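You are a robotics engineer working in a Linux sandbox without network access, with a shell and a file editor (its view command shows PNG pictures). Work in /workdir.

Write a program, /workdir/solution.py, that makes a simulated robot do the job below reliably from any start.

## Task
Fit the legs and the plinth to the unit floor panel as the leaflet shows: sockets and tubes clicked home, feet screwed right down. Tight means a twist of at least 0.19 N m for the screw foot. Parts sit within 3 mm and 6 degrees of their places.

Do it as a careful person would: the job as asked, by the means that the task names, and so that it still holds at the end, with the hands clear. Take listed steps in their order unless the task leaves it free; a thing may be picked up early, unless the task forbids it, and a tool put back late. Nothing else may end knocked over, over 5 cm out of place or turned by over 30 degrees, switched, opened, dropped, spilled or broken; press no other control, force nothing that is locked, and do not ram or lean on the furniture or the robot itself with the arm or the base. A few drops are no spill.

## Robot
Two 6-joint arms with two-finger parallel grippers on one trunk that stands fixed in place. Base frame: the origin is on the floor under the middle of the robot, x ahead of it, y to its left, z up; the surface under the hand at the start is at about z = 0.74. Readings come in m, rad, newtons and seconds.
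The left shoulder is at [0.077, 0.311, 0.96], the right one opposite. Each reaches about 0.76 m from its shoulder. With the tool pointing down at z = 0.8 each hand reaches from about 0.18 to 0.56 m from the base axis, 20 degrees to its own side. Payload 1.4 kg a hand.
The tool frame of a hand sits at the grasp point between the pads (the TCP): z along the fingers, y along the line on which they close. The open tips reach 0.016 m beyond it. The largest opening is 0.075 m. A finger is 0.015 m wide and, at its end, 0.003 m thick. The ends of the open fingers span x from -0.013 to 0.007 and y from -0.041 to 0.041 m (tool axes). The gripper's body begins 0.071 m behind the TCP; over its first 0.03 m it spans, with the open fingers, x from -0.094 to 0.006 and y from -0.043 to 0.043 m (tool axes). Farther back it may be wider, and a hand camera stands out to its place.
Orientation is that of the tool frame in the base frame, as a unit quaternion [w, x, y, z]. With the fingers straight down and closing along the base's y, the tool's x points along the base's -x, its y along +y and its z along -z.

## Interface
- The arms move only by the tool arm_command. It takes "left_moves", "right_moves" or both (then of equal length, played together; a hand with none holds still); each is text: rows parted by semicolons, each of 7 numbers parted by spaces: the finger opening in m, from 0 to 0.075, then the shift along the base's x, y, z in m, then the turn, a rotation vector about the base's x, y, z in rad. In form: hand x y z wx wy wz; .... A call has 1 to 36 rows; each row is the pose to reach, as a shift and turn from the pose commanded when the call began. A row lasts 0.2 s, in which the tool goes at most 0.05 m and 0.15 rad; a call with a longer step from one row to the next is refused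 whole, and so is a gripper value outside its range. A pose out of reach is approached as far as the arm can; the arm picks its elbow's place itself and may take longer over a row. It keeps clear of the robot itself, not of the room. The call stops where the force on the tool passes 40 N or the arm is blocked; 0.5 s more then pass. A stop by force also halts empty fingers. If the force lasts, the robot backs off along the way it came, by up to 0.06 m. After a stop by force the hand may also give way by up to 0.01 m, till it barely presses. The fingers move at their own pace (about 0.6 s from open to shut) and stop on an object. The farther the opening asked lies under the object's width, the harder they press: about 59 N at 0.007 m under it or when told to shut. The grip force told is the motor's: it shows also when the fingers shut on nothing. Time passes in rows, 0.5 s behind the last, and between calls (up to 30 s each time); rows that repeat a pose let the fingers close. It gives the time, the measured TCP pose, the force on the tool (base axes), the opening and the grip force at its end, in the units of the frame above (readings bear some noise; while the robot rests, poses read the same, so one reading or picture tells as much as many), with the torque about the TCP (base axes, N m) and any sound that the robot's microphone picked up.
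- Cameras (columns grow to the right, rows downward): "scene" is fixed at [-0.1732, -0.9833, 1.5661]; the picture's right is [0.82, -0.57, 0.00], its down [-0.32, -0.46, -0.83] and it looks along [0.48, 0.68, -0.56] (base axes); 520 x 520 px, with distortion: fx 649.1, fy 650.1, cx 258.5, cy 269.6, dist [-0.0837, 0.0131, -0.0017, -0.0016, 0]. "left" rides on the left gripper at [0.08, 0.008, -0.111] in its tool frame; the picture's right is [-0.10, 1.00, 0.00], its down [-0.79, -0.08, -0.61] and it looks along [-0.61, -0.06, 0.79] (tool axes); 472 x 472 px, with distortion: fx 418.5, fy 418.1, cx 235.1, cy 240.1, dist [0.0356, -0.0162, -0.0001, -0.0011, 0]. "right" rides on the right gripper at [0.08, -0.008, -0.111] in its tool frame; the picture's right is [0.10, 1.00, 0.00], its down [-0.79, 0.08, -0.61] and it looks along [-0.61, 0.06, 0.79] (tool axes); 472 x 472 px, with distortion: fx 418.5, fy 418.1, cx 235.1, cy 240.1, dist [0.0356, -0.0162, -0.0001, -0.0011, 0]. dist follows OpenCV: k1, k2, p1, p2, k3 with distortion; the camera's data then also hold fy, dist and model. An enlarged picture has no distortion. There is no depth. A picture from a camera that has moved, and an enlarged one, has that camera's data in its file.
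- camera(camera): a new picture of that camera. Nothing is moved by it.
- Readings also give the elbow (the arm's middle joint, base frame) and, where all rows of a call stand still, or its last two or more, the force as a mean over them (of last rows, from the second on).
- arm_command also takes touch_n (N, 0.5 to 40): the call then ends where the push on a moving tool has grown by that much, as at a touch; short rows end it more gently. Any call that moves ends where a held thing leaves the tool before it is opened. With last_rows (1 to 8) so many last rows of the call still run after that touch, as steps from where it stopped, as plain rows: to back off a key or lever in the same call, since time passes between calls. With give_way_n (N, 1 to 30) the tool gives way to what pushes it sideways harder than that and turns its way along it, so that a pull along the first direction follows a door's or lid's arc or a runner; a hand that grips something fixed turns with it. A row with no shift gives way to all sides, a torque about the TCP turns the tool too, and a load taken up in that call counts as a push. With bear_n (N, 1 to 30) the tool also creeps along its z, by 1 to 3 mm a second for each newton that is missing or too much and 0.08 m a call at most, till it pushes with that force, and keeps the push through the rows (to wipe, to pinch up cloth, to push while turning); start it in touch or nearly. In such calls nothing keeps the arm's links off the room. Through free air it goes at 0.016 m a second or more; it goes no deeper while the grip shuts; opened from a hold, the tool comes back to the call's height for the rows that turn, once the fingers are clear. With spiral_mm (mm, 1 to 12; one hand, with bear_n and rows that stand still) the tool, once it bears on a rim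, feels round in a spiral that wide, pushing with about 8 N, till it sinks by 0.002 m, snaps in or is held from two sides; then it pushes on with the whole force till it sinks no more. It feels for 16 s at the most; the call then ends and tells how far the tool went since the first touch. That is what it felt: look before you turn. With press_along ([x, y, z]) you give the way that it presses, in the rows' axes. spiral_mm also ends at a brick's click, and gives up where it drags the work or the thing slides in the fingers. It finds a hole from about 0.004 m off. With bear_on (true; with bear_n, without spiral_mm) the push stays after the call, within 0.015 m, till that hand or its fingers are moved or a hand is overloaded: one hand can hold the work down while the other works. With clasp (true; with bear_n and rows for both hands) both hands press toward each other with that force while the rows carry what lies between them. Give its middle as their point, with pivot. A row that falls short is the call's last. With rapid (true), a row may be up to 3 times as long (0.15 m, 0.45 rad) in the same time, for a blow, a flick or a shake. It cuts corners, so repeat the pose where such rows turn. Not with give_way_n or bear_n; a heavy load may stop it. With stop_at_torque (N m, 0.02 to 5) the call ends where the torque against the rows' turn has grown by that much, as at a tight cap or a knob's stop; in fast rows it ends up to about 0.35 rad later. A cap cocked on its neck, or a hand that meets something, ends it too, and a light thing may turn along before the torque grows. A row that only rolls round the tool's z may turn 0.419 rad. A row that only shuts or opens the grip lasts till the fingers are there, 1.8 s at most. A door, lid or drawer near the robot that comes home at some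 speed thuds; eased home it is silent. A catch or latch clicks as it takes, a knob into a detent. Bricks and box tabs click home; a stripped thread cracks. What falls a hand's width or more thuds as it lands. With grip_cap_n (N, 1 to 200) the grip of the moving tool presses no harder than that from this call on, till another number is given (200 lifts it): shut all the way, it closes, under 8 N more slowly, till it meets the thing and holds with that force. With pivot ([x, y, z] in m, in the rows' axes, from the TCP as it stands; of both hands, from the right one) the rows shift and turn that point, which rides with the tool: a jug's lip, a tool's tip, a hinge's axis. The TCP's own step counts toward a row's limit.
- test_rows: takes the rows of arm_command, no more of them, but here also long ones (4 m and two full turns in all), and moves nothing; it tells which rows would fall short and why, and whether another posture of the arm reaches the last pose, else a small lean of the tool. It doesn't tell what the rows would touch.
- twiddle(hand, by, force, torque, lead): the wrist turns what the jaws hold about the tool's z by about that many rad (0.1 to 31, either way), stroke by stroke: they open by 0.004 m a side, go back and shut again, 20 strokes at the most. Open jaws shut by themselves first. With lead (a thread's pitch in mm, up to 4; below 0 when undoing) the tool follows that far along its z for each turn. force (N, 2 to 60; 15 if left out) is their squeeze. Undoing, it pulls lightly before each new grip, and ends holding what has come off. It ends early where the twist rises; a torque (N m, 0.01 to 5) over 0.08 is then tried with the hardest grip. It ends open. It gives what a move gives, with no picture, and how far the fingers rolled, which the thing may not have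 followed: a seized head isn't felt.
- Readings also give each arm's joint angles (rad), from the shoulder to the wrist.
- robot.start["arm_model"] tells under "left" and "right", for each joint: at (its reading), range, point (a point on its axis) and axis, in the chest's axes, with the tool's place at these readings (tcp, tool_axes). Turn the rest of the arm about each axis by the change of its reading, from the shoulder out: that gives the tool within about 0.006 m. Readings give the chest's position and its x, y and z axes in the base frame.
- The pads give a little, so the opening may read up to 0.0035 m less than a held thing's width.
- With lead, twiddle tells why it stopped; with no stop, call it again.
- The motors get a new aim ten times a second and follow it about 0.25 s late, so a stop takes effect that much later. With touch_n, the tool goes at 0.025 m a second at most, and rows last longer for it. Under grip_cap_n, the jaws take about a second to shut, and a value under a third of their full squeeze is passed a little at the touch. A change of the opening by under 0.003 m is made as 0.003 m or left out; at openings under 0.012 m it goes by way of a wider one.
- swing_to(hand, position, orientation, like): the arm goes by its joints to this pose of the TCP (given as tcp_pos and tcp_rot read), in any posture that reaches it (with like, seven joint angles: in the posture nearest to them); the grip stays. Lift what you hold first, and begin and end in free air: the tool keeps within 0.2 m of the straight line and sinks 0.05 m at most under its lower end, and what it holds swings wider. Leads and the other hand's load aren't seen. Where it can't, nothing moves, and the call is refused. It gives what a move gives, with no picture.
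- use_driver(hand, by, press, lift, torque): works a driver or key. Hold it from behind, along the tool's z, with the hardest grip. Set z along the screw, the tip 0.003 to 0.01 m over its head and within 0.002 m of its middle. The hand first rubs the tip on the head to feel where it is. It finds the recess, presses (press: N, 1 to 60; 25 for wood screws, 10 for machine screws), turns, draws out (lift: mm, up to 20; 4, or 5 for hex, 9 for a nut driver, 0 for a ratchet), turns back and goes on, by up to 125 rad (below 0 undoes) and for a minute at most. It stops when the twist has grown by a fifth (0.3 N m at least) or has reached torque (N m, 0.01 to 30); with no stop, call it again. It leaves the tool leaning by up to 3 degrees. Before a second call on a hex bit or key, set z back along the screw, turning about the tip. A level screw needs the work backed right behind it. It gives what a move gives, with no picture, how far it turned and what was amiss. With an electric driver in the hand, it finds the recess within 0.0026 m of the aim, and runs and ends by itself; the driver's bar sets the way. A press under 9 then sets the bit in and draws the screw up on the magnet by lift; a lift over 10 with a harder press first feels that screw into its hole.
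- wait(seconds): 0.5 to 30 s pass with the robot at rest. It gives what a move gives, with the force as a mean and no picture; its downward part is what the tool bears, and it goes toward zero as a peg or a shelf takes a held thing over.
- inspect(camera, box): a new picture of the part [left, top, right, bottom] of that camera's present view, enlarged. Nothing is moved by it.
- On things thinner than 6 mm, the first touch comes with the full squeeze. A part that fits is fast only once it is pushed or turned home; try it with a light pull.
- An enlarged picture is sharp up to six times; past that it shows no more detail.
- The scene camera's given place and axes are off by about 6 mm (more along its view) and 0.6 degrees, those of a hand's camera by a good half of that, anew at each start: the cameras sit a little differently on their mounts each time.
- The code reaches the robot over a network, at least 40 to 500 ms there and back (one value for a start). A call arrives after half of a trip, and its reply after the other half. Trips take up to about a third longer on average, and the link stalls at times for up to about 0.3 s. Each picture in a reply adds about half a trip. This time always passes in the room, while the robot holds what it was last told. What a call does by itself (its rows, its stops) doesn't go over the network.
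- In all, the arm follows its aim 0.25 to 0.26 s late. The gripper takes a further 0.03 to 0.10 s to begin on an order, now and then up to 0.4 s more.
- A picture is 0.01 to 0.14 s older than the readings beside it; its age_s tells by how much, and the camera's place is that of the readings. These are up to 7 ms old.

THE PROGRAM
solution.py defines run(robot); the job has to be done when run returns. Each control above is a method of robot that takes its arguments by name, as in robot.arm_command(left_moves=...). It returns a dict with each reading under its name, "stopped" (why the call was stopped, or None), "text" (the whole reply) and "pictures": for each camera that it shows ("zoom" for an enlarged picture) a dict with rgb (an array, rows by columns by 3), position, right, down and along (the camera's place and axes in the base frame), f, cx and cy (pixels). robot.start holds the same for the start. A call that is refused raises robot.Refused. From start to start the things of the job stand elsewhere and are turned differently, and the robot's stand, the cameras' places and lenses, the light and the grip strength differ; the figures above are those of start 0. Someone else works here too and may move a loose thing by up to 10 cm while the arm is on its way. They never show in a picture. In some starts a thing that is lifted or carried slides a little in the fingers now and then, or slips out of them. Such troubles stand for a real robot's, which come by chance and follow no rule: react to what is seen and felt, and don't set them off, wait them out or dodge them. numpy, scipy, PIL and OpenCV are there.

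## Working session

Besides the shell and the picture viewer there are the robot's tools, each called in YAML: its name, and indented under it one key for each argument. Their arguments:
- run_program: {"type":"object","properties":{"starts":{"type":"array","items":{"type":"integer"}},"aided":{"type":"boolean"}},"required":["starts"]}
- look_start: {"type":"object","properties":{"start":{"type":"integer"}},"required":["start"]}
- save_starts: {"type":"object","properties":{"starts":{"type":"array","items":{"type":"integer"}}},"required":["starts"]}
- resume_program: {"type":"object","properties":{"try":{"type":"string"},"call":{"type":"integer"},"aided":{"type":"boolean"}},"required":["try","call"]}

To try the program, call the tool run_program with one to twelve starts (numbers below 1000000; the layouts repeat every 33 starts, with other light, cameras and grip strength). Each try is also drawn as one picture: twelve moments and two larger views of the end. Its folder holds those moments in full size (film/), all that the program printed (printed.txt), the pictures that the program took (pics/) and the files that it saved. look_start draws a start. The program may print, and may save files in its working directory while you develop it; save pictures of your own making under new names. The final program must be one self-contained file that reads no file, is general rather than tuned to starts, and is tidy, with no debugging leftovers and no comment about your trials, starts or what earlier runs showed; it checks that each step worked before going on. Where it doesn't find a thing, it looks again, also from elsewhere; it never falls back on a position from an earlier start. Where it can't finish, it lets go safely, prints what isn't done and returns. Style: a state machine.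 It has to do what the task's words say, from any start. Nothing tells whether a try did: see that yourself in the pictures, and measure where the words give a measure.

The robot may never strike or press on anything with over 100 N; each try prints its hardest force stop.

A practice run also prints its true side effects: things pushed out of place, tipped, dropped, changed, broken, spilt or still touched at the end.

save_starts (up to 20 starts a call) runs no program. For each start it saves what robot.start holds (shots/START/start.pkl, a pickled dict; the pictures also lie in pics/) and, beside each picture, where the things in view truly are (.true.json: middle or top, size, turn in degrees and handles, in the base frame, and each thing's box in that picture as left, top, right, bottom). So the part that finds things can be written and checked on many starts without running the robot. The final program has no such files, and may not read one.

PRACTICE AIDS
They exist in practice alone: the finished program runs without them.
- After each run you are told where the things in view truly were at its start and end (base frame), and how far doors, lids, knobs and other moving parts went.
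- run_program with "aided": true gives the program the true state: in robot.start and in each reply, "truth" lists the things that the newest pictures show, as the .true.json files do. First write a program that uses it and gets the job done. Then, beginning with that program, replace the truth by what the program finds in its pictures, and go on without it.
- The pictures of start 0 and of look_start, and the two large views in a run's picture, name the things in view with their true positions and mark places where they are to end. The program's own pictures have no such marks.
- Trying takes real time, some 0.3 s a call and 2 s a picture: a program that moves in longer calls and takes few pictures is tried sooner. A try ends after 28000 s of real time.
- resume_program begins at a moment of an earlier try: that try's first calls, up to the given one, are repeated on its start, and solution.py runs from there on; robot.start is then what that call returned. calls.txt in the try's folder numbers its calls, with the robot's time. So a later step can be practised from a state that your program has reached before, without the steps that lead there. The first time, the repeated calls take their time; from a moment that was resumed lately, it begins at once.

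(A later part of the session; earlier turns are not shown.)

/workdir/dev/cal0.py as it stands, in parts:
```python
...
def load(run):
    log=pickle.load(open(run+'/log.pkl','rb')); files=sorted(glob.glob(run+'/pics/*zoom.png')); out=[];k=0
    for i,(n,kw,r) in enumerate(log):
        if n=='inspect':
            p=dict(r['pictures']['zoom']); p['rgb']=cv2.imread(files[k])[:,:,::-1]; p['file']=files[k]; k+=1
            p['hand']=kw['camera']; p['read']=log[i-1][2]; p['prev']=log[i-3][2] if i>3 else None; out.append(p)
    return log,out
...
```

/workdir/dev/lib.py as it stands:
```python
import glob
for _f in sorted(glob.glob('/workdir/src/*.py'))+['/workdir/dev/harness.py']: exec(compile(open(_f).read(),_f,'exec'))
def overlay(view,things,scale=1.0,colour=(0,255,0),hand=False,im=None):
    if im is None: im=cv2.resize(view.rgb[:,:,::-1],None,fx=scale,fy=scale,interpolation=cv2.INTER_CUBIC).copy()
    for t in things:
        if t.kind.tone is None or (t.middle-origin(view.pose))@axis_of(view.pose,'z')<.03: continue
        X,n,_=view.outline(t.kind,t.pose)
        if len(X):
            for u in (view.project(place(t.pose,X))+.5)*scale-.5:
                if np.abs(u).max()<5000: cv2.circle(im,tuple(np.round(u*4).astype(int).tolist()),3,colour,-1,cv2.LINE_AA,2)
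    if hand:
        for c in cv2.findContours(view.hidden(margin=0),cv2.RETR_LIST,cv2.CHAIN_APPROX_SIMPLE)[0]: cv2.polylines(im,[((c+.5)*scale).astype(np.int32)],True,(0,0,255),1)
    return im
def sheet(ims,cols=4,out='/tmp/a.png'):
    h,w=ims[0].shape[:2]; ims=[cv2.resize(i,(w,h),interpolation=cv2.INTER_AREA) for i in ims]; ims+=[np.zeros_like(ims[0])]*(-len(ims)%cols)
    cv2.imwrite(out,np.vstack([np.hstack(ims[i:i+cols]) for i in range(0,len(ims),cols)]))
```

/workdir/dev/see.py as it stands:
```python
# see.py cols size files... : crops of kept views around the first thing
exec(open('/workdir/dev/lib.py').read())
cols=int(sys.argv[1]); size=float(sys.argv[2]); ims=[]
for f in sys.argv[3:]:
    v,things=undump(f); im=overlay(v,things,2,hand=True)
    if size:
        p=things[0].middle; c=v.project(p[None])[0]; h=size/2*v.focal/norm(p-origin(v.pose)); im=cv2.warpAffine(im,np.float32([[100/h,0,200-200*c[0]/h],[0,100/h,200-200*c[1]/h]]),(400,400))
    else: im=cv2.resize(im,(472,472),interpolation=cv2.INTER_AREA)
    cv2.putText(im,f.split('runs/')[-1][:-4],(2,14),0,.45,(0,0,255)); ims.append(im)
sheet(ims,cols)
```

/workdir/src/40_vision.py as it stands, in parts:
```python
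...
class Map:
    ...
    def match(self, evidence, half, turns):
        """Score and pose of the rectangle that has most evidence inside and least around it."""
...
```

View /tmp/a.png

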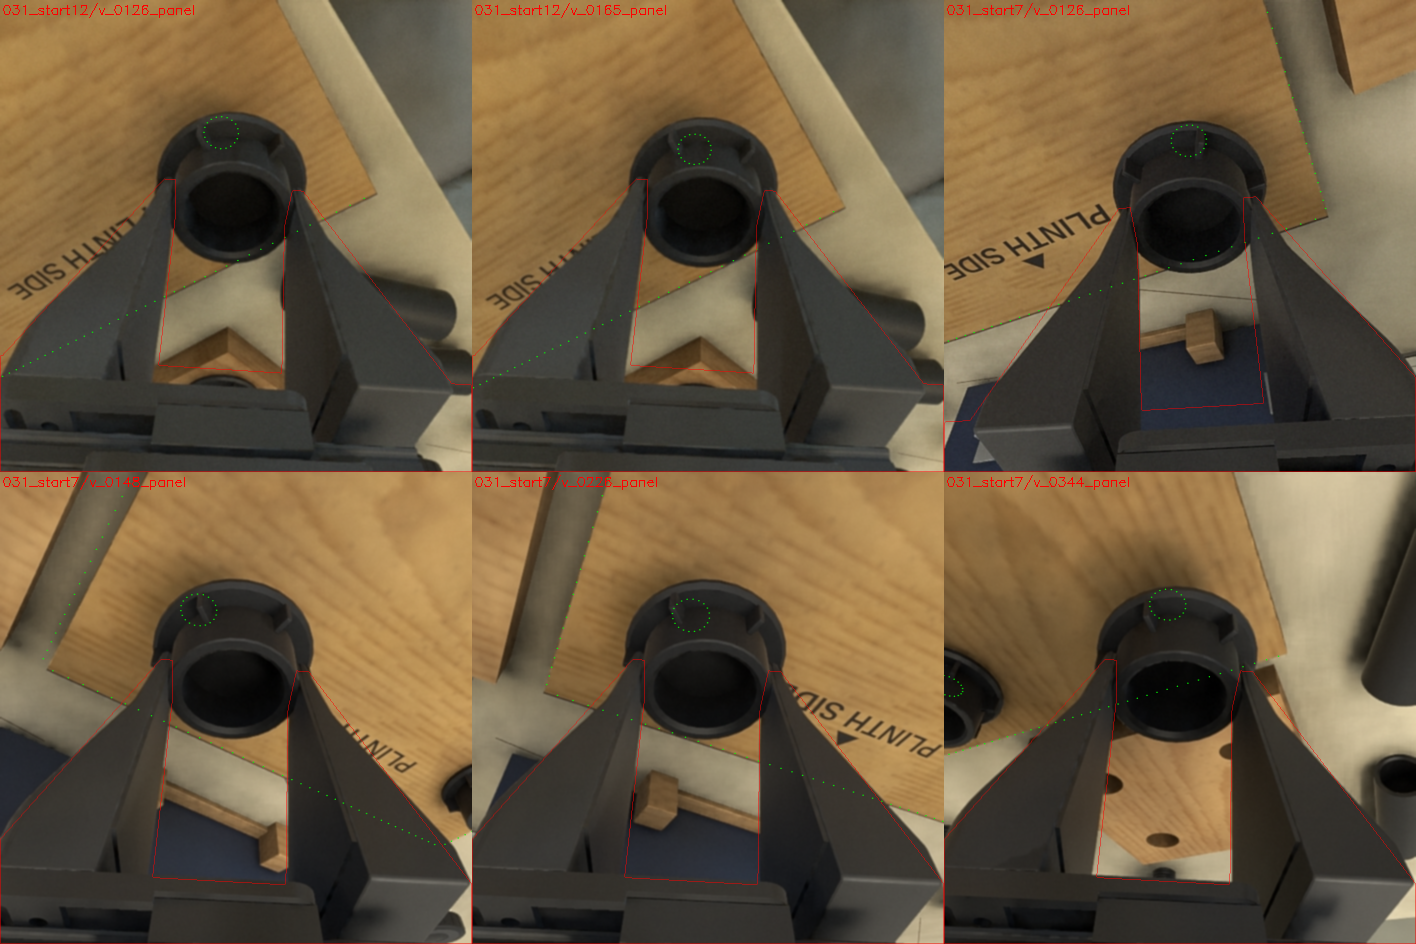

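```bash
cd /workdir; cat > dev/pk2.py <<'E'
import sys,glob,re,numpy as np
for d in sorted(glob.glob(f'/workdir/runs/{sys.argv[1]}*')):
    out=[];cur=None
    for l in open(d+'/trace.txt'):
        if 'MOVE' in l: mv=l.split()[3][:2]+l.split()[4]
        if 'approach tilt' in l: cur=dict(t=l.split()[4],n=0,last=None); 
        if cur is not None and 'peck' in l and 'sunk' in l:
            cur['n']+=1; m=re.findall(r'\[([^\]]*)\]',l); cur['last']=np.array(m[2].split(),float)
        if cur is not None and cur['n'] and ('TRUE' in l or 'SETBACK' in l or 'strokes' in l):
            out.append(f"{mv}/t{cur['t']}:{cur['n']}" + ('X' if 'go in' in l else 'H' if 'SETBACK' in l else f"({cur['last'][0]:.0f},{cur['last'][1]:.0f})")); cur=None
    print(d.split('_')[-1],' '.join(out))
E
python3 dev/pk2.py 031
```

```text
start1 so0/t26:12X so0/t26:9(-0,-4) so1/t11:3(2,2) so2/t11:3(-1,-2) so3/t11:3(0,0) tu0/t30:6(-1,0) tu1/t10:2(-0,-0) tu2/t10:3(-0,2) tu3/t0:2(1,2) cl0/t32:15X cl0/t33:3(-4,-1) cl1/t25:2(1,-2)
start11 so0/t6:3(-1,3) so1/t0:3(1,2) so2/t6:4(-2,-2) so3/t15:6(4,1) tu0/t10:3(-2,2) tu1/t1:2(-1,-1) tu2/t1:1(-2,-0) tu3/t0:1(-0,0) cl0/t11:7(-3,2) cl1/t5:1(-1,0) fo0/t20:8(-1,2) fo1/t5:6(-2,-3) fo2/t5:2H fo2/t4:12(-3,-2) fo3/t25:1(-1,-0)
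start12 
start15 so0/t26:6(-0,-5) so1/t11:6(1,3) so2/t6:2(-1,1) so3/t1:2(1,-2) tu0/t30:1(0,0) tu1/t10:1(1,-1) tu2/t9:2(-2,3) tu3/t0:1(0,3) cl0/t29:1(-1,-0) cl1/t20:1(0,0) fo0/t30:5(-4,-3) fo1/t15:3(-4,2) fo2/t10:2(-4,-2) fo3/t5:3(-3,1)
start19 so0/t31:16X so0/t32:14(4,-4) so1/t21:4(2,1) so2/t11:2(-1,0) so3/t15:3(1,2) tu0/t30:4(1,-0) tu1/t20:1(-0,4) tu2/t9:2(-1,-3) tu3/t1:1(2,0) cl0/t45:12X cl0/t47:7(-4,2) cl1/t30:1(-1,-0) fo0/t34:11(-2,3) fo0/t34:12X fo0/t35:2H fo0/t40:13X
start29 so0/t21:3(-0,-3) so1/t11:2(1,2) so2/t6:3(-0,-2) so3/t1:1(1,-0) tu0/t20:6(-0,-0) tu1/t10:2(0,1) tu2/t10:2(-2,-3) tu3/t0:1(0,0) cl0/t24:8(-2,1) cl1/t25:1(-1,1) fo0/t30:36X fo0/t30:3(-2,0) fo1/t20:3(-4,-0) fo2/t9:2(-3,-0)
start31 so0/t35:12X so0/t35:7(-1,4) so1/t20:32X so1/t22:2(3,-0) so2/t15:3(-2,2) so3/t6:4(2,-2) tu0/t40:2(1,-2) tu1/t20:8(0,-4) tu2/t20:2(0,-2) tu3/t0:3(2,2) cl0/t40:3(2,5) cl1/t30:14X cl1/t30:6(-2,-2) fo0/t40:3(-6,-3) fo1/t24:2(-1,-3) fo2/t26:9(-2,1) fo3/t9:17(-1,1)
start4 so0/t16:7(2,-3) so1/t20:2(0,2) so2/t26:8H so2/t26:20X so2/t27:4(-2,3) so3/t30:4(-1,-3) tu0/t20:1(2,-1) tu1/t20:3(1,-1) tu2/t0:2(1,-3) tu3/t1:2(-0,2) cl0/t25:5(2,-1) cl1/t26:12X cl1/t26:10(-3,0) fo0/t15:12X fo0/t15:3(2,1) fo1/t25:4(-3,2) fo2/t11:14(-1,-0)
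start6 so0/t5:4(1,-3) so1/t11:1(2,1) so2/t1:2(-1,-0) so3/t0:7(-0,2) tu0/t10:1(1,1) tu1/t10:2(1,-1) tu2/t10:1(-1,-1) tu3/t0:2(0,2) cl0/t10:2(1,-1) cl1/t25:1(-0,0) fo0/t10:2(-4,-3) fo1/t15:2(-4,1) fo2/t25:2H fo2/t25:4(-5,-4) fo3/t29:2(-6,2)
start7 so0/t5:2(1,-1) so1/t7:36X so1/t7:26X so1/t6:8(2,2)
```

```bash
cd /workdir; s(){ awk -v a=$2 -v b=$3 '{n=substr($1,2)+0} n>=a&&n<=b' runs/031_start$1/trace.txt | cut -c1-125; }; s 1 116 200; echo; s 1 558 606
```

```text
[116 161s]   ends [0.46 0.33 0.76] 2.5000
[116 161s]   ends [ 0.39 -0.3   0.79] 15.0000
[116 161s]   ends [0.37 0.16 0.76] -2.2000
[116 161s]   ends [ 0.44 -0.4   0.76] -1.6000
[116 161s] survey 56 0 missing [('plinth', 0), ('socket', 0), ('socket', 1), ('foot', 0), ('foot', 1), ('socket', 0), ('socke
[116 161s] MOVE socket 0 left [0.5  0.21 0.77] 1 tilt 25 final 1.4000
[118 177s]   relocate socket [ 2. -2. -2.  9.  7. -0.] 94 0.9600
[122 183s]   shut 0.0407 [-1.6 -0.1 -0.1  5.2  3.3 -7.1] [-5.8  0.1  0.8]
[125 186s]   in hand [-0.4  0.1  0.9 -5.2 14.9  1.3] 85 0.8900
[125 186s]   approach tilt 26 [0.   0.   0.05]
[127 189s]   in hand [-0.2  0.2  0.3  2.5 -2.4 -0.4] 80 0.8400
[127 189s]   panel [-3.6  4.6 -0.6  0.1  0.1 -6.4] 45 0.9000 [0.5 0.3 0.6]
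[130 194s]   peck [0. 0.] [-0.7  1.4] sunk 0.8000 [ 5.1 -0.9  7.1]
[133 199s]   peck [ 1. -1.] [ 2.6 -0.7] sunk 1.1000 [1.8 0.3 7. ]
[136 203s]   peck [ 0.  -1.5] [ 0.2 -3.5] sunk 2.1000 [10.5 -5.8  0. ]
[139 208s]   peck [ 0.5 -0.5] [-1.6 -1. ] sunk 1.4000 [ 2.5 -3.4  4.9]
[142 212s]   peck [ 1.  -0.5] [ 1.1 -0.7] sunk 1.0000 [-1.3  0.4  6.1]
[145 217s]   peck [2.  1.5] [2.3 2.1] sunk 1.0000 [-5.3  2.6  3.2]
[148 222s]   peck [ 2.5 -2.5] [ 1.3 -2.2] sunk 1.2000 [ 2.2 -0.1  6.5]
[151 227s]   peck [ 4. -1.] [ 4.3 -2.6] sunk 1.1000 [ 6.5 -4.   9.5]
[154 231s]   peck [0.5 1.5] [1.6 1. ] sunk 1.7000 [ 0.2 -1.3  2.6]
[157 235s]   peck [-2.  -1.5] [-1.9 -0.4] sunk 1.8000 [ 5.8 -3.   8.1]
[160 240s]   peck [4.5 0.5] [ 3.6 -0.3] sunk 1.1000 [-1.9 -1.2  5.2]
[163 245s]   peck [-1.5 -3. ] [-2.  -2.4] sunk 1.6000 [-3.9  3.4  2.6]
[164 246s] SETBACK insert the socket did not go in
[170 258s]   find_panel 2 [ 5.3 -5.5  0.6 -0.1 -0.1  3.3] 0.9200
[170 258s]   approach tilt 26 [0.   0.   0.05]
[173 267s]   in hand [ 0.   0.1  0.3 12.1 12.5 -1.4] 78 0.8300
[173 267s]   panel [-3.7  4.5 -0.6  0.   0.  -1.8] 36 0.8200 [0.5 0.4 0.6]
[176 272s]   peck [0. 0.] [ 1.3 -1.9] sunk 0.4000 [0.4 1.4 4.6]
[179 276s]   peck [0.  0.5] [ 0.4 -0.3] sunk 0.2000 [ 0.4 -0.4  2.9]
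[182 281s]   peck [-1.  1.] [-3.   1.2] sunk 1.3000 [ 2.4 -3.3  6.2]
[185 286s]   peck [1.  1.5] [-0.1  3.5] sunk 0.8000 [-3.   0.5  4.2]
[188 291s]   peck [2. 1.] [1.3 1.2] sunk 1.5000 [ 3.4 -1.4  7.3]
[191 295s]   peck [-1.  -1.5] [-1.8  0.8] sunk 1.5000 [-1.2  1.1  4. ]
[194 300s]   peck [ 3. -1.] [ 0.8 -1.7] sunk 2.3000 [-7.6  3.7  4.8]
[195 302s]   peck [ 3. -1.] [-0.7 -2.7] sunk 4.5000 [ 8.2 -4.6 -0.2]
[196 303s]   peck [ 3. -1.] [-0.4 -4.5] sunk 11.7000 [-1.2  1.3  2.9]
[198 306s]   press 10 [ 1.4  1.3 -0.2] lean 0.3000 [ 3.  -1.4  8.1]
[199 307s]   ! arm_command None | heard: snap
[199 307s]   press 16 [-0.   0.1 -0.2] lean 0.3000 [-4.5  3.5 17.4]
[200 309s]   press 0 [ 0.1 -0.2 -1.1] lean 0.1000 [12.6 -6.5 -1.5]

[560 930s]   in hand [  1.8   0.2  -1.1 -11.3  43.    8.4] 57 0.8800
[560 930s]   approach tilt 32 [0.    0.    0.119]
[562 935s]   in hand [-1.7 -1.2  1.  -8.9 -2.1 12.5] 50 0.7800
[562 935s]   panel [ 4.   0.8  0.4  0.  -0.   0.1] 6 0.3000 [0.9 0.9 0.9]
[562 935s]   base [ 2.4  0.1 -1.1  0.1 -0.  -0. ] 52 0.7100 [0.6 0.4 0.5]
[565 940s]   peck [0. 0.] [4.4 1.2] sunk -4.2000 [1.9 0.5 7.3]
[568 944s]   peck [-4.5 -2.5] [-4.3 -0.9] sunk -3.6000 [2.3 1.7 4.1]
[571 949s]   peck [-4.  -3.5] [-3.7 -0.7] sunk -2.5000 [2.3 1.2 2.3]
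[572 950s]   peck [-4.  -3.5] [-1.6  2.3] sunk -2.9000 [-10.6  -7.   -1.5]
[575 955s]   peck [-3.5 -3. ] [-3.8 -3.5] sunk -3.1000 [8.5 7.1 2.8]
[578 959s]   peck [-2. -2.] [-2.1 -3.7] sunk -2.7000 [1.3 1.8 5.1]
[581 964s]   peck [-2. -1.] [-1.6 -3.7] sunk -2.8000 [8.9 4.9 3.2]
[584 968s]   peck [-2. -1.] [-1.3 -1.2] sunk -3.3000 [2.6 1.8 5.1]
[587 972s]   peck [-5.5 -2. ] [-6.4 -1. ] sunk -2.5000 [9.3 6.  1.3]
[588 974s]   peck [-5.5 -2. ] [-4.  -1.3] sunk -3.3000 [-8.5 -6.1  0.6]
[591 978s]   peck [-6. -3.] [-7.5 -2.3] sunk -2.5000 [8.5 5.1 1.9]
[592 980s]   peck [-6. -3.] [-5.9 -0.2] sunk -2.9000 [-8.3 -5.3 -0.2]
[595 984s]   peck [-6.  -3.5] [-6.4 -2. ] sunk -2.7000 [4.7 3.7 5.2]
[598 989s]   peck [-2.5  0.5] [-2.6 -0.5] sunk -2.9000 [1.3 1.2 2.9]
[601 993s]   peck [-5.  -4.5] [-7.5 -6.7] sunk -2.9000 [8.5 5.5 3.4]
[602 994s] SETBACK insert the clip did not go in
```

```bash
cd /workdir; grep -l spiral dev/*.py; ls runs; grep -h -i "spiral\|felt\|feel" runs/01*/trace.txt runs/00*/trace.txt runs/0*/printed.txt 2>/dev/null | cut -c1-330 | head -30
```

```text
dev/x4.py
002_start1
003_start0
004_start0
005_start0
006_start0
006_start17
006_start6
007_start17
008_start6
009_start6
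010_start0
010_start11
010_start12
011_start0
011_start12
012_start0
012_start11
012_start12
013_start0
014_start0
015_start0
016_start0
017_start0
018_start0
019_start0
020_start0
020_start11
020_start12
020_start15
020_start19
020_start4
020_start7
021_start0
022_start0
023_start0
024_start0
025_start0
026_start0
027_start0
029_start0
030_start0
031_start1
031_start11
031_start12
031_start15
031_start19
031_start29
031_start31
031_start4
031_start6
031_start7
[94 164s] spiral tool [ 0.4301 -0.1363  0.7997] F [ 3.7  2.5 11.6] M [-0.15  0.07 -0.07] w 0.0407 | the right tool went since the first touch: [0.0013, -0.0002, 0.0]
[109 203s] spiral tool [ 0.5498 -0.1277  0.7868] F [-9.9 -2.2  9.7] M [-0.12 -0.09 -0.06] w 0.0399 | the right tool went since the first touch: [0.0012, 0.0011, -0.0007]
```

```bash
cd /workdir; cat dev/x4.py | head -70; for d in runs/01[3-9]*; do if grep -q spiral $d/trace.txt 2>/dev/null; then echo $d; cut -c1-200 $d/trace.txt | head -40; fi; done
```

```text
def show(arm, r, label=''):
    say(label, 'tool', origin(arm.tool), 'F', arm.force, 'M', arm.torque, 'w', arm.width, '|', ' '.join(l for l in r['text'].split('\n') if not l.startswith(('left_', 'right_', 'chest', 'clock', 'left joints', 'right joints')))[:400])
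def load_cal(robot, run):
    rig, views, panel, truth, n = undump(f'/workdir/runs/{run}/cal.pkl'); robot.n0 = n; rig.frames = {'left': (472, 472), 'right': (472, 472), 'scene': (520, 520)}
    rig.things = [Thing(PLATFORM, shift()), Thing(ROOM, shift(*origin(panel)[:2], TABLE)), Thing(PANEL, panel)] + things_from_truth(truth, panel)
    return rig, rig.things[2]
def line(rig, arm, T, step=0.015, hold=2, **kw): return drive(rig.robot, {arm: arm.solve(glide(arm.tool, T, step))[0]}, hold, **kw)
def stand(rig, arm, rows=1, **kw):
    r = rig.robot.arm_command(**{arm.name + '_moves': as_rows(arm.opening, np.zeros((rows, 6)))}, **kw); arm.note(r)
    if 'bear_n' in kw: arm.lag = np.zeros(6)
    return r
def pick(rig, arm, thing, target, rise, name):
    styles = grip_styles(thing.kind); op = opening_for(thing.kind); G = YAWS[:, None] @ styles
    a = effort(arm, thing.pose @ G, 0.02, rig.things, op); b = effort(arm, target @ G, rise, rig.obstacles(thing), op)
    tot = a + (b if thing.kind is CLIP else b.min(0)); i, j = np.unravel_index(np.argmin(tot), tot.shape); g = G[i, j]
    say('pick', name, tot[i, j], 'yaw', i * 10, 'tilt', lean_of(g @ spin('x', np.pi)) / DEG)
    arm.opening = op; rig.travel(arm, arm.solve(way_out(thing.pose @ g, 0.02)[1])[0]); v = rig.look(arm)
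    f = Fit([v], thing.kind, thing.pose, [0.01, 0.01, 0.001, 0, 0, 0.1 if thing.kind is not SOCKET else 0], (20, 12, 6, 3, 2)); say('fit', (origin(f.pose) - origin(thing.pose)) * 1e3, f.matched, f.share); thing.pose = f.pose
    T = thing.pose @ g; drive(rig.robot, {arm: arm.solve(np.vstack([glide(arm.tool, way_out(T, 0.02)[0]), glide(way_out(T, 0.02)[0], T)]))[0]}); say('miss', between(arm.tool, T) * 1e3)
    rig.settle(arm, T, 0.002); say('miss', between(arm.tool, T) * 1e3)
    arm.opening = 0.0; show(arm, stand(rig, arm), 'shut'); arm.load = Thing(thing.kind, inverse(arm.tool) @ thing.pose); rig.things.remove(thing)
    T = arm.tool; show(arm, drive(rig.robot, {arm: arm.solve(np.vstack([glide(T, way_out(T, 0.025)[0]), glide(*way_out(T, 0.025))]))[0]}), 'lifted')
    w = rig.look(arm); f = Fit([w], thing.kind, w.tool @ arm.load.pose, [0.003] * 3 + [0.04] * 3, (12, 6, 3, 2)); say('inhand', between(w.tool @ arm.load.pose, f.pose) * 1e3, f.matched, f.share, f.doubt * 1e3)
    arm.load.pose = inverse(w.tool) @ f.pose; dump((v, thing, w, Thing(thing.kind, f.pose)), name + '_pick.pkl')
def bring(rig, arm, target, rise):
    tools = target @ (YAWS if arm.load.kind is not CLIP else np.eye(4)[None]) @ inverse(arm.load.pose); c = effort(arm, tools, rise, rig.things, opening_for(arm.load.kind)); i = np.argmin(c); say('put', c[i], i * 10)
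    rig.travel(arm, arm.solve(way_out(tools[i], rise)[1])[0]); return tools[i]
def body(robot):
    rig, panel = load_cal(robot, '012_start0')
    for arm, hole in ((rig.arms[0], 3), (rig.arms[0], 1)):
        thing = min((t for t in rig.things if t.kind is SOCKET and t.pose[2, 3] > 0.76), key=lambda t: norm(t.middle - arm.base)); target = panel.pose @ shift(*HOLES[hole])
        pick(rig, arm, thing, target, 0.02, f's{hole}')
        T = bring(rig, arm, target, 0.02); v = rig.look(arm)
        f = Fit([v], PANEL, panel.pose, [0.005, 0.005, 0.001, 0.003, 0.003, 0.02], (12, 8, 5, 3, 2), [Thing(SOCKET, v.tool @ arm.load.pose)]); say('panel', between(panel.pose, f.pose) * 1e3, f.matched, f.share)
        T = moved(T, origin(f.pose @ shift(*HOLES[hole])) - origin(target)); dump((v, Thing(PANEL, f.pose), Thing(SOCKET, v.tool @ arm.load.pose)), f's{hole}_put.pkl')
        mid = moved(T, 0.03 * UP); show(arm, drive(robot, {arm: arm.solve(np.vstack([glide(arm.tool, mid), glide(mid, moved(T, 0.015 * UP), 0.005)]))[0]}), 'above'); say('miss', between(arm.tool, T) * 1e3)
        show(arm, stand(rig, arm, 3, bear_n=25, spiral_mm=5, press_along=[0, 0, -1]), 'spiral'); say('miss', between(arm.tool, T) * 1e3)
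        rig.look(arm); arm.opening = 0.068; show(arm, stand(rig, arm), 'open'); say('miss', between(arm.tool, T) * 1e3); arm.load = None
        show(arm, line(rig, arm, way_out(T, 0.02)[1]), 'back'); rig.look(arm); say(true_things(robot.truth, 'socket'), true_things(robot.truth, 'panel'))
        thing.pose = target; rig.things.append(thing)
    dump((rig, panel, robot.n), 'state.pkl')
def run(robot): dev_run(robot, body)
runs/014_start0
[83 126s] pick s3 0.1206 yaw 90 tilt 5.0000
[86 133s] fit [-0.5778 -2.7693 -2.0258] 96 0.9697
[87 136s] miss [-0.1533  0.3276 -1.4509  1.4304  6.7673 -4.2626]
[87 136s] miss [-0.1533  0.3276 -1.4509  1.4304  6.7673 -4.2626]
[88 138s] shut tool [ 0.4674 -0.3316  0.7932] F [0.  0.8 4.2] M [-0.08  0.04 -0.04] w 0.0407 | 
[89 141s] lifted tool [ 0.4651 -0.3315  0.8567] F [ 0.3  0.5 -3.3] M [-0.09 -0.06 -0.01] w 0.0407 | 
[90 141s] inhand [ 0.1889  0.0525  0.3025  8.6249 32.8398  3.6702] 83 0.9121 [ 0.2041  0.0883  0.2804 19.2351 18.97   30.8225]
[90 141s] put 0.0632 20
[92 144s] panel [ 0.1735 -2.2212 -0.6636 -0.2753 -0.6613 -3.4017] 81 0.8804
[93 147s] above tool [ 0.4283 -0.135   0.8039] F [0.6 1.5 1.5] M [-0.07  0.02 -0.06] w 0.0407 | 
[93 147s] miss [ -1.0207   3.5777 -13.7742   0.5063   3.6037   2.4363]
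[94 164s] spiral tool [ 0.4301 -0.1363  0.7997] F [ 3.7  2.5 11.6] M [-0.15  0.07 -0.07] w 0.0407 | the right tool went since the first touch: [0.0013, -0.0002, 0.0]
[94 164s] miss [ -2.8234   4.8664  -9.5813  -5.9067 -22.138    5.2148]
[96 166s] open tool [ 0.4306 -0.1369  0.7869] F [-1.   1.7  1.3] M [-0.01  0.08 -0.07] w 0.0678 | 
[96 166s] miss [ -3.3302   5.5025   3.275   -9.3435 -17.1695  -0.0171]
[97 168s] back tool [ 0.4216 -0.1393  0.8406] F [-0.3 -0.8 -3. ] M [ 0.08 -0.04  0.05] w 0.0678 | 
[98 168s] [{'name': 'leg socket', 'centre': [0.472, -0.235, 0.768], 'size': [0.056, 0.056, 0.036], 'yaw': -90.0, 'tilt': 0, 'foot_top_z': [0.75, 0.786]}, {'name': 'leg socket', 'centre': [0.43, -0.12,
[98 168s] pick s1 0.3370 yaw 100 tilt 15.0000
[100 170s] fit [-1.4228  0.901  -2.5562] 100 0.9709
[101 173s] miss [ 2.1702 -1.5813  2.0792  0.0398 -6.7449 -4.1702]
[102 175s] miss [-1.0118 -0.9749 -0.4162 -0.4896  4.8513 -1.6702]
[103 176s] shut tool [ 0.4676 -0.2404  0.7925] F [ 0.  -0.2  0.5] M [-0.02  0.06  0.05] w 0.0400 | 
[104 179s] lifted tool [ 0.463  -0.2407  0.8572] F [-0.7  0.  -4.5] M [ 0.01 -0.11  0.03] w 0.0400 | 
[105 179s] inhand [  0.4087  -0.3435   0.7078 -28.7648  24.2816   3.3602] 84 0.8842 [ 0.3009  0.0992  0.3075 13.2923 12.0501 30.2806]
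[105 179s] put 0.2080 0
[107 181s] panel [-4.5054 -1.6876 -0.0125 -0.5829 -0.2565  4.7246] 50 0.9615
[108 184s] above tool [ 0.5475 -0.1281  0.8044] F [1.6 0.8 3. ] M [0.03 0.11 0.  ] w 0.0400 | 
[108 184s] miss [ -1.3529   0.201  -14.1215   2.5474  -1.9568   1.405 ]
[109 203s] spiral tool [ 0.5498 -0.1277  0.7868] F [-9.9 -2.2  9.7] M [-0.12 -0.09 -0.06] w 0.0399 | the right tool went since the first touch: [0.0012, 0.0011, -0.0007]
[109 203s] miss [-3.6279 -0.1773  3.4821 15.8503 24.9592  9.864 ]
[111 204s] open tool [ 0.549  -0.128   0.7729] F [-5.2 -0.6  8.7] M [-0.32 -0.07 -0.14] w 0.0679 | 
[111 204s] miss [-2.8294  0.106  17.4086 19.8609 13.8286  9.7259]
[112 206s] back tool [ 0.5326 -0.1352  0.8233] F [ 0.7  1.1 -2.7] M [-0.01 -0.06 -0.08] w 0.0679 | 
[113 206s] [{'name': 'leg socket', 'centre': [0.552, -0.119, 0.765], 'size': [0.056, 0.056, 0.036], 'yaw': -91.0, 'tilt': 0, 'foot_top_z': [0.747, 0.783]}, {'name': 'leg socket', 'centre': [0.43, -0.1
[113 206s] cpu 0.6483
```

```bash
cd /workdir; cat > dev/s.sh <<'E'
#!/bin/bash
# s.sh run_start from to [grep -v pattern]
awk -v a=$2 -v b=$3 '{n=substr($1,2)+0} n>=a&&n<=b' /workdir/runs/$1/trace.txt | grep -Ev "${4:-XXXX}" | cut -c1-${W:-125}
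E
chmod +x dev/s.sh; dev/s.sh 031_start1 352 362; dev/s.sh 031_start1 395 462 'peck|press'; dev/s.sh 031_start1 550 562;  dev/s.sh 031_start1 602 790 'peck|press'
```

```text
[353 543s]   press 10 [0.2 1.3 1.5] lean 0.4000 [ 6.2  1.  16.3]
[354 544s]   ! arm_command None | heard: snap
[354 544s]   press 16 [-0.   0.4  1.2] lean 0.2000 [-1.8 -0.3 17. ]
[355 546s]   press 0 [ 0.1 -0.   0.7] lean 0.1000 [-10.1  -1.    1. ]
[358 549s]   TRUE leg tube [ 0.4 -1.3  0.2] yaw -3 tilt 0 panel [0.5, -0.102] -92.0000
[358 549s] MOVE tube 2 right [ 0.44 -0.4   0.76] 90 tilt 30 ('rest', array([0.37, 0.2 , 0.74]), 0) 1.9000
[360 556s]   relocate tube [0. 0. 0. 0. 0. 0.] 0 0.0000
[360 556s] SETBACK take the tube is not where it was
[398 637s]   shut 0.0310 [  5.6   0.8   0.7   0.7 -16.6  -0.9] [ 5.8 -0.2 -0.4]
[401 640s]   in hand [ -0.2   0.3  -0.4  -2.2  12.2 -16.1] 44 0.7900
[403 643s]   in hand [ 0.1 -0.1 -0.1  9.5  5.3 -0.2] 55 0.7000
[405 647s]   down [ 0.6 -0.9 -2.9  0.1 -5.  -3.8] [ 0.7 -0.5  3.4]
[407 650s] MOVE tube 2 left [0.37 0.2  0.76] 90 tilt 30 ('rest', array([ 0.49, -0.1 ,  0.76]), 0) 1.9000
[409 655s]   relocate tube [-3.  2. -1. -9. -2. -0.] 96 0.6600
[409 655s]   ends [0.37 0.2  0.75] 3.4000
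[412 659s]   shut 0.0306 [-1.6 -0.5 -0.5  2.5 11.4 -4.5] [ 5.  -2.   0.2]
[415 662s]   in hand [  0.   -0.1  -1.4 -12.3  -7.    9. ] 72 0.9400
[417 668s]   in hand [ 0.1  0.   0.1 -0.3 -4.   0.3] 38 0.8400
[419 671s]   down [ 0.8 -0.6 -0.9 -6.4 -6.2 -1.3] [-3.2  3.2  2.4]
[421 675s] MOVE tube 2 right [ 0.49 -0.1   0.81] 0 tilt 10 final 0.4000
[424 685s]   relocate tube [ 3.  1. -0.  0. -1.  0.] 112 0.9800
[424 685s]   ends [ 0.49 -0.1   0.81] 8.1000
[429 692s]   shut 0.0308 [-0.8  1.3  0.1  3.   2.5  6.5] [10.2  2.7 -0.2]
[432 695s]   in hand [-0.8 -0.4 -0.2 -1.8  0.8 -0.2] 58 1.0000
[432 695s]   approach tilt 10 [0.    0.    0.057]
[434 697s]   in hand [ 0.2  0.2 -0.5  2.2  1.7 -0.3] 35 0.8500
[434 697s]   panel [ 2.1  1.3  0.4 -0.  -0.  -2.7] 20 0.9100 [0.3 0.4 0.6]
[434 697s]   base [3.  1.6 0.4 0.1 0.  0. ] 68 0.9400 [0.2 0.2 0.5]
[446 715s]   ! arm_command None | heard: snap
[450 719s]   TRUE leg tube [-0.5  0.3  0.2] yaw 259 tilt 0 panel [0.5, -0.102] -92.0000
[450 719s] SETBACK choose no tube can be brought to its seat
[455 746s]   find_panel 2 [ 0.8  3.9  0.  -0.   0.  -3. ] 0.8900
[552 919s]   TRUE leg tube [-0.3 -0.4  0.2] yaw 166 tilt 0 panel [0.5, -0.102] -92.0000
[552 919s] MOVE clip 0 right [ 0.47 -0.52  0.75] 0 tilt 30 final 2.4000
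[554 923s]   relocate clip [  2.   3.  -2. -12.   6.   9.] 88 0.9600
[557 927s]   shut 0.0407 [ 0.1  0.3 -0.2  5.7 -1.  -8.6] [-4.7  4.7  2. ]
[560 930s]   in hand [  1.8   0.2  -1.1 -11.3  43.    8.4] 57 0.8800
[560 930s]   approach tilt 32 [0.    0.    0.119]
[562 935s]   in hand [-1.7 -1.2  1.  -8.9 -2.1 12.5] 50 0.7800
[562 935s]   panel [ 4.   0.8  0.4  0.  -0.   0.1] 6 0.3000 [0.9 0.9 0.9]
[562 935s]   base [ 2.4  0.1 -1.1  0.1 -0.  -0. ] 52 0.7100 [0.6 0.4 0.5]
[602 994s] SETBACK insert the clip did not go in
[610 1013s]   find_panel 3 [ 2.6  2.1  0.7  0.1 -0.1 -0.8] 0.7200
[610 1013s]   approach tilt 33 [0.    0.    0.119]
[613 1023s]   in hand [ -1.3  -0.8   1.   21.8 -25.8   1.4] 51 0.7700
[613 1023s]   panel [ 1.7 -0.7  0.1  0.  -0.  -0.3] 8 0.4000 [0.9 0.7 0.9]
[613 1023s]   base [ 0.1 -1.5 -1.4  0.1 -0.1  0. ] 56 0.7300 [0.5 0.3 0.4]
[623 1040s]   lowered [  0.9   2.    3.9  16.1 -11.7  -0.5] [ 0.4 -0.3  3.5]
[626 1044s]   TRUE plinth clip [-0.2  0.4  0. ] yaw 2 tilt 0 panel [0.5, -0.102] -92.0000
[626 1044s] MOVE clip 1 left [0.31 0.31 0.75] 0 tilt 25 ('rest', array([ 0.48, -0.09,  0.76]), 0) 2.5000
[629 1056s]   relocate clip [ -1.  -1.  -0.  -0.   1. -40.] 59 0.5900
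[634 1063s]   shut 0.0387 [  2.5   4.1  -3.8  22.8 -14.4 -15.5] [ 1.5  1.7 10.6]
[637 1066s]   in hand [ 1.   1.2 -4.8  0.7 -7.4  0.4] 49 0.5300
[637 1066s] SETBACK set_down the clip sits badly in the fingers
[644 1077s]   find_panel 3 [-1.3 -2.   0.  -0.   0.  -1.8] 0.7200
[647 1083s]   in hand [-0.1 -0.1 -0.2 -0.9  3.4  0.4] 52 0.5700
[649 1087s]   down [-0.2  0.  -2.9 -0.   0.9 -0.2] [-5.3 -0.5  2.2]
[651 1090s] MOVE clip 1 left [0.35 0.3  0.75] 0 tilt 30 ('rest', array([ 0.49, -0.11,  0.76]), 0) 2.0000
[653 1097s]   relocate clip [ 1.  0. -0.  3.  4. 18.] 56 0.5000
[658 1104s]   shut 0.0000 [-0.2 -1.   4.3 -2.9 -9.7  8.2] [-0.9 -1.5 15.3]
[660 1108s] SETBACK take the clip was missed
[666 1121s]   find_panel 2 [-0.6  2.2 -0.  -0.  -0.   4. ] 0.8100
[678 1145s]   ! arm_command None | right hand out of reach, approached as far as the arm can: row 12 (row 12: the arm would m
[692 1168s] survey 12 1 missing [('clip', 0)]
[692 1168s] MOVE clip 1 left [0.42 0.32 0.75] 0 tilt 0 ('rest', array([0.37, 0.19, 0.74]), 0) 1.6000
[694 1181s]   relocate clip [ -3.  -1.  -3.   1. -13.  84.] 90 0.8500
[697 1186s]   shut 0.0407 [ 0.8 -0.3 -0.1 -0.2 -1.  10. ] [-0.2 -0.7  2.1]
[700 1189s]   in hand [-0.4 -1.9 -0.3 13.  11.6  1.2] 80 0.7600
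[702 1196s]   in hand [-0.  -0.5 -0.4 -9.9 -3.1  8. ] 92 0.8800
[704 1199s]   down [  0.9   0.4  -3.    0.5   3.2 -12.6] [0.2 1.5 2.7]
[706 1202s] MOVE clip 1 right [0.37 0.2  0.75] 0 tilt 25 final 2.0000
[709 1213s]   relocate clip [ 3.  7.  3. 19.  9.  0.] 76 0.8300
[714 1220s]   shut 0.0125 [ -7.7 -18.8  -7.2 -76.5  42.6 -23.8] [-3.3 -3.9  2.3]
[716 1224s] SETBACK take the clip was missed
[720 1232s]   find_panel 2 [-0.6 -1.2  0.  -0.  -0.   1. ] 0.8200
[745 1269s] survey 12 1 missing [('clip', 0)]
[745 1269s] MOVE clip 1 right [0.38 0.2  0.75] 0 tilt 25 final 1.6000
[748 1279s]   relocate clip [  3.  -0.   1.   4.  -6. -12.] 72 0.7700
[752 1285s]   shut 0.0396 [-1.3  0.8 -0.5  1.  -2.   6. ] [-1.  -2.9  1.1]
[755 1288s]   in hand [-0.   0.2  0.3  5.7 -1.2 10.1] 54 0.7200
[755 1288s]   approach tilt 25 [0.    0.    0.119]
[757 1292s]   in hand [ 0.2 -0.5 -0.5 18.9  0.2 16.4] 61 0.8000
[757 1292s]   panel [-1.6 -0.6 -0.1 -0.   0.   2.3] 20 1.0000 [0.8 0.5 1. ]
[757 1292s]   base [-0.4 -0.2 -0.5 -0.7  0.2  0. ] 66 0.9400 [0.5 0.2 0.5]
[764 1305s]   lowered [ 0.   1.1 -1.2 -0.  -2.6  1.9] [-0.1  0.9  2.7]
[767 1309s]   TRUE plinth clip [-1.  -1.3  0. ] yaw 1 tilt 0 panel [0.5, -0.102] -92.0000
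[767 1309s] MOVE foot 0 left [0.58 0.33 0.76] 1 tilt 30 final 2.4000
[770 1316s]   relocate foot [-2. -1.  1. 11. -1. -0.] 101 0.9800
[773 1321s]   shut 0.0539 [0.1 2.3 0.4 1.  2.  8.9] [-6.4  0.1  0.8]
[776 1324s]   in hand [-0.2  0.4 -1.   1.6 -7.   0. ] 92 1.0000
[776 1324s] SETBACK insert the foot sits badly in the fingers
[781 1331s]   find_panel 2 [ 1.7  0.4  0.  -0.  -0.  -7. ] 0.8600
[781 1331s] SETBACK insert the foot sits badly in the fingers
[785 1340s]   find_panel 2 [ 1.6 -0.9 -0.  -0.   0.   4.8] 0.7800
[785 1340s] SETBACK insert the foot sits badly in the fingers
[785 1340s] cpu 129.1815
```

```bash
cd /workdir; R=runs/031_start; python3 dev/see.py 4 0.12 ${R}1/v_0554_relocate.pkl ${R}1/v_0560_hand.pkl ${R}1/v_0562_base.pkl ${R}1/v_0629_relocate.pkl ${R}1/v_0637_hand.pkl ${R}1/v_0653_relocate.pkl ${R}1/v_0709_relocate.pkl ${R}1/v_0748_relocate.pkl ${R}11/v_0416_relocate.pkl ${R}15/v_039*_relocate.pkl ${R}11/v_0958_relocate.pkl ${R}4/v_0598_relocate.pkl; dev/s.sh 031_start15 390 402;  dev/s.sh 031_start11 412 417; dev/s.sh 031_start1 709 714 XX
```

```text
[391 748s]   TRUE leg tube [ 0.  -0.   0.2] yaw 206 tilt 0 panel [0.495, -0.1] -90.0000
[391 748s] MOVE clip 0 left [0.41 0.41 0.75] 0 tilt 30 final 2.6000
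[394 755s]   relocate clip [-0.  0. -1. -7. -0. 26.] 76 0.8100
[399 764s]   shut 0.0000 [ 0.7 -0.7  3.4 -2.7 -2.3  2.5] [ 2.1 -0.6 -1.6]
[401 768s] SETBACK take the clip was missed
[413 887s] MOVE clip 1 right [0.27 0.08 0.75] 0 tilt 5 final 1.6000
[416 898s]   relocate clip [ 4. 10. -1. 12.  5. 71.] 44 0.4400
[416 898s] SETBACK take the clip is not where it was
[709 1213s]   relocate clip [ 3.  7.  3. 19.  9.  0.] 76 0.8300
[714 1220s]   shut 0.0125 [ -7.7 -18.8  -7.2 -76.5  42.6 -23.8] [-3.3 -3.9  2.3]
```

View /tmp/a.png

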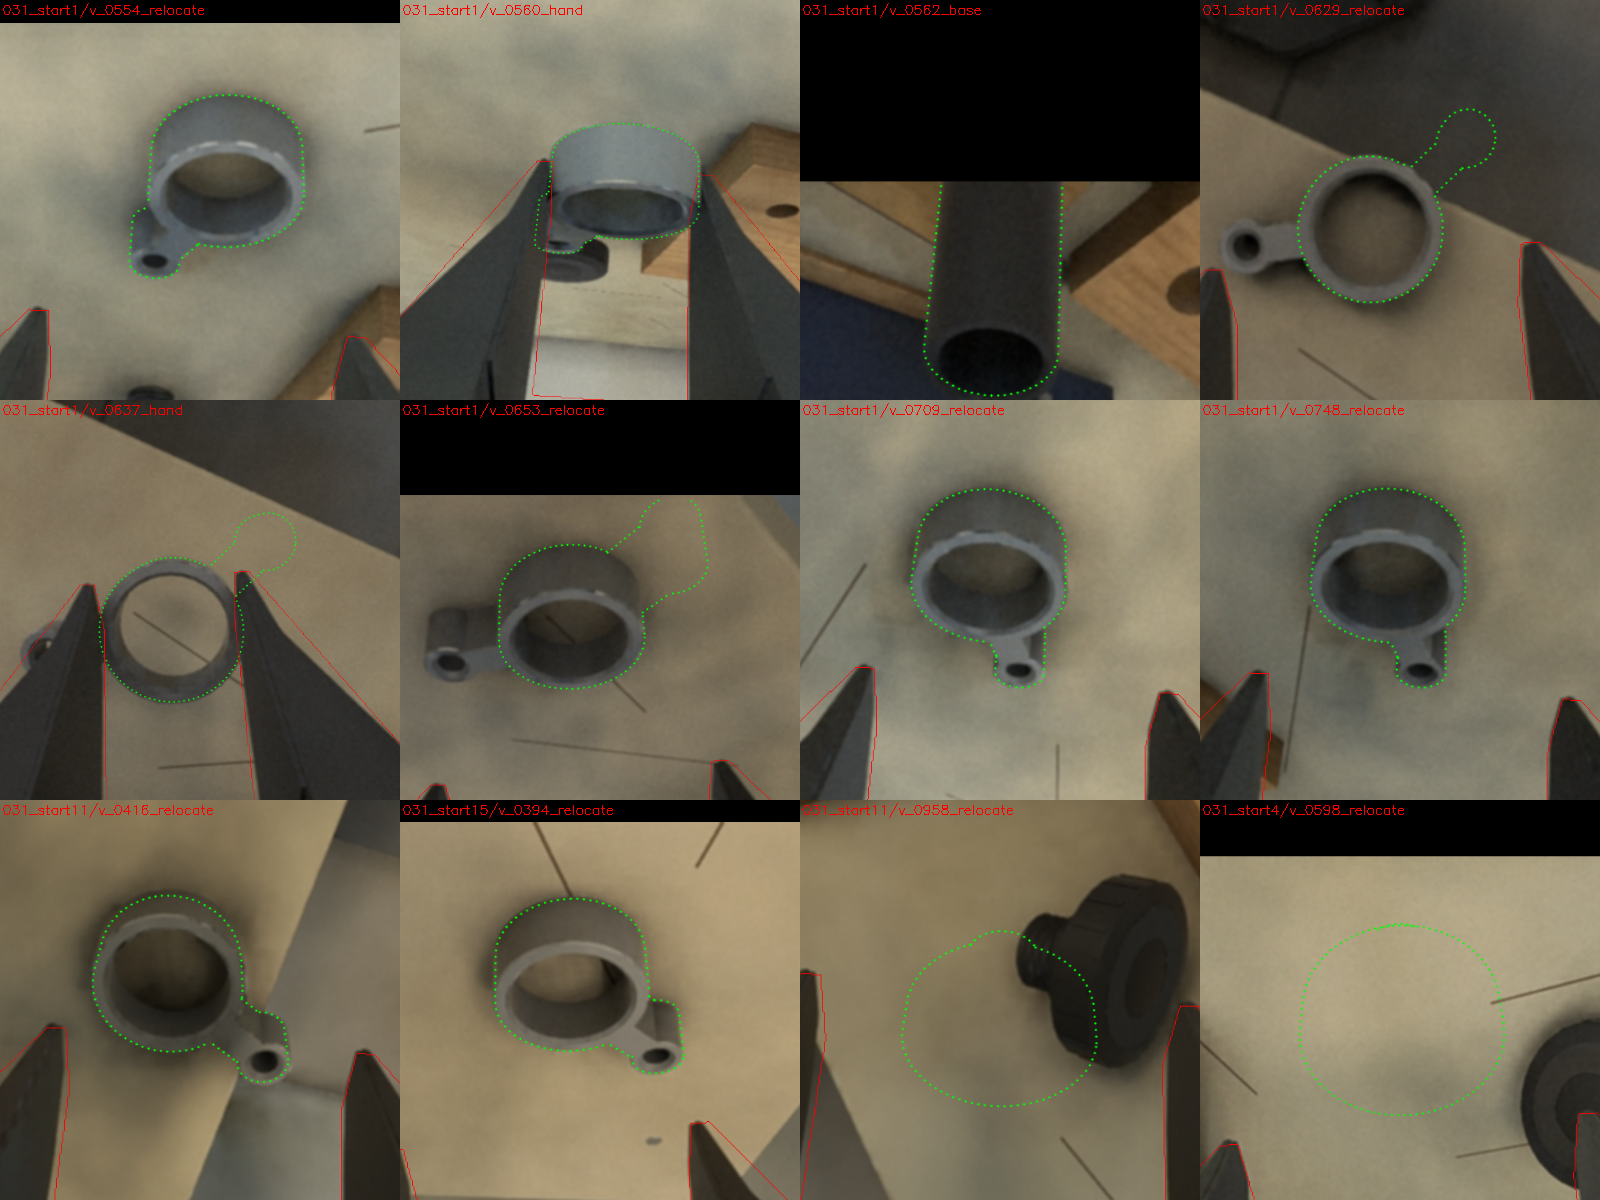

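```bash
cd /workdir; cat > dev/lg.py <<'E'
# lg.py run_start from to [thing]: the calls
import pickle,sys,numpy as np
np.set_printoptions(precision=3,suppress=True,linewidth=200)
L=pickle.load(open(f'/workdir/runs/{sys.argv[1]}/log.pkl','rb'))
import re
n0=int(re.match(r'\[(\d+)',open(f'/workdir/runs/{sys.argv[1]}/trace.txt').readlines()[-1]).group(1))-len(L)
for i in range(int(sys.argv[2]),int(sys.argv[3])+1):
    name,kw,d=L[i-1-n0]; h='left' if 'left_moves' in kw or kw.get('camera')=='left' else 'right'
    rows=kw.get(h+'_moves','').split(';')
    print(i,name[:7],h,len(rows),[k for k in kw if 'moves' not in k and k not in('camera','box')],np.array(d[h+'_tcp_pos']),d[h+'_force'],d[h+'_gripper_width'],d['stopped'] or '',' '.join(l for l in d['text'].split('\n') if not l.startswith(('left_','right_','chest','clock')))[:int(sys.argv[5]) if len(sys.argv)>5 else 100] if name!='inspect' else '')
    if len(sys.argv)>4 and d.get('truth'): print('    ',[(t['centre'],t['yaw'],t['tilt']) for t in d['truth'] if sys.argv[4] in t['name']])
E
python3 dev/lg.py 031_start15 393 408 clip; python3 dev/lg.py 031_start1 707 716 clip 300;  python3 dev/lg.py 031_start1 678 678 clip 500
```

```text
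393 arm_com left 15 [] [0.409 0.375 0.819] [0.9, 0.4, 1.6] 0.0639  left joints allow a turn about the tool's z of: [3.84, -0.349]
     [([0.47, -0.524, 0.748], 94.0, 0)]
707 arm_com left 19 [] [0.248 0.386 1.024] [-0.7, -1.3, -2.8] 0.0627  left joints allow a turn about the tool's z of: [2.269, -2.094]
     [([0.362, 0.202, 0.748], -1.0, 0), ([0.564, 0.001, 0.79], -90.0, 0)]
708 arm_com right 24 [] [0.353 0.172 0.815] [-5.8, -8.3, 0.1] 0.0623  right joints allow a turn about the tool's z of: [2.269, -1.745]
     [([0.362, 0.202, 0.748], -1.0, 0), ([0.564, 0.001, 0.79], -90.0, 0)]
678 arm_com right 14 [] [0.105 0.201 0.901] [-0.4, 1.5, 1.9] 0.0623  right hand out of reach, approached as far as the arm can: row 12 (row 12: the arm would meet the robot's body; short by 0.021 m and 0.0 rad) right joints allow a turn about the tool's z of: [0.175, -0.698]
     [([0.41, 0.314, 0.748], 171.0, 0), ([0.564, 0.001, 0.79], -90.0, 0)]Traceback (most recent call last):
  File "/workdir/dev/lg.py", line 10, in <module>
    print(i,name[:7],h,len(rows),[k for k in kw if 'moves' not in k and k not in('camera','box')],np.array(d[h+'_tcp_pos']),d[h+'_force'],d[h+'_gripper_width'],d['stopped'] or '',' '.join(l for l in d['text'].split('\n') if not l.startswith(('left_','right_','chest','clock')))[:int(sys.argv[5]) if len(sys.argv)>5 else 100] if name!='inspect' else '')
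                                                                                                           ~^^^^^^^^^^^^^^
KeyError: 'left_tcp_pos'
Traceback (most recent call last):
  File "/workdir/dev/lg.py", line 10, in <module>
    print(i,name[:7],h,len(rows),[k for k in kw if 'moves' not in k and k not in('camera','box')],np.array(d[h+'_tcp_pos']),d[h+'_force'],d[h+'_gripper_width'],d['stopped'] or '',' '.join(l for l in d['text'].split('\n') if not l.startswith(('left_','right_','chest','clock')))[:int(sys.argv[5]) if len(sys.argv)>5 else 100] if name!='inspect' else '')
                                                                                                           ~^^^^^^^^^^^^^^
KeyError: 'right_tcp_pos'
```

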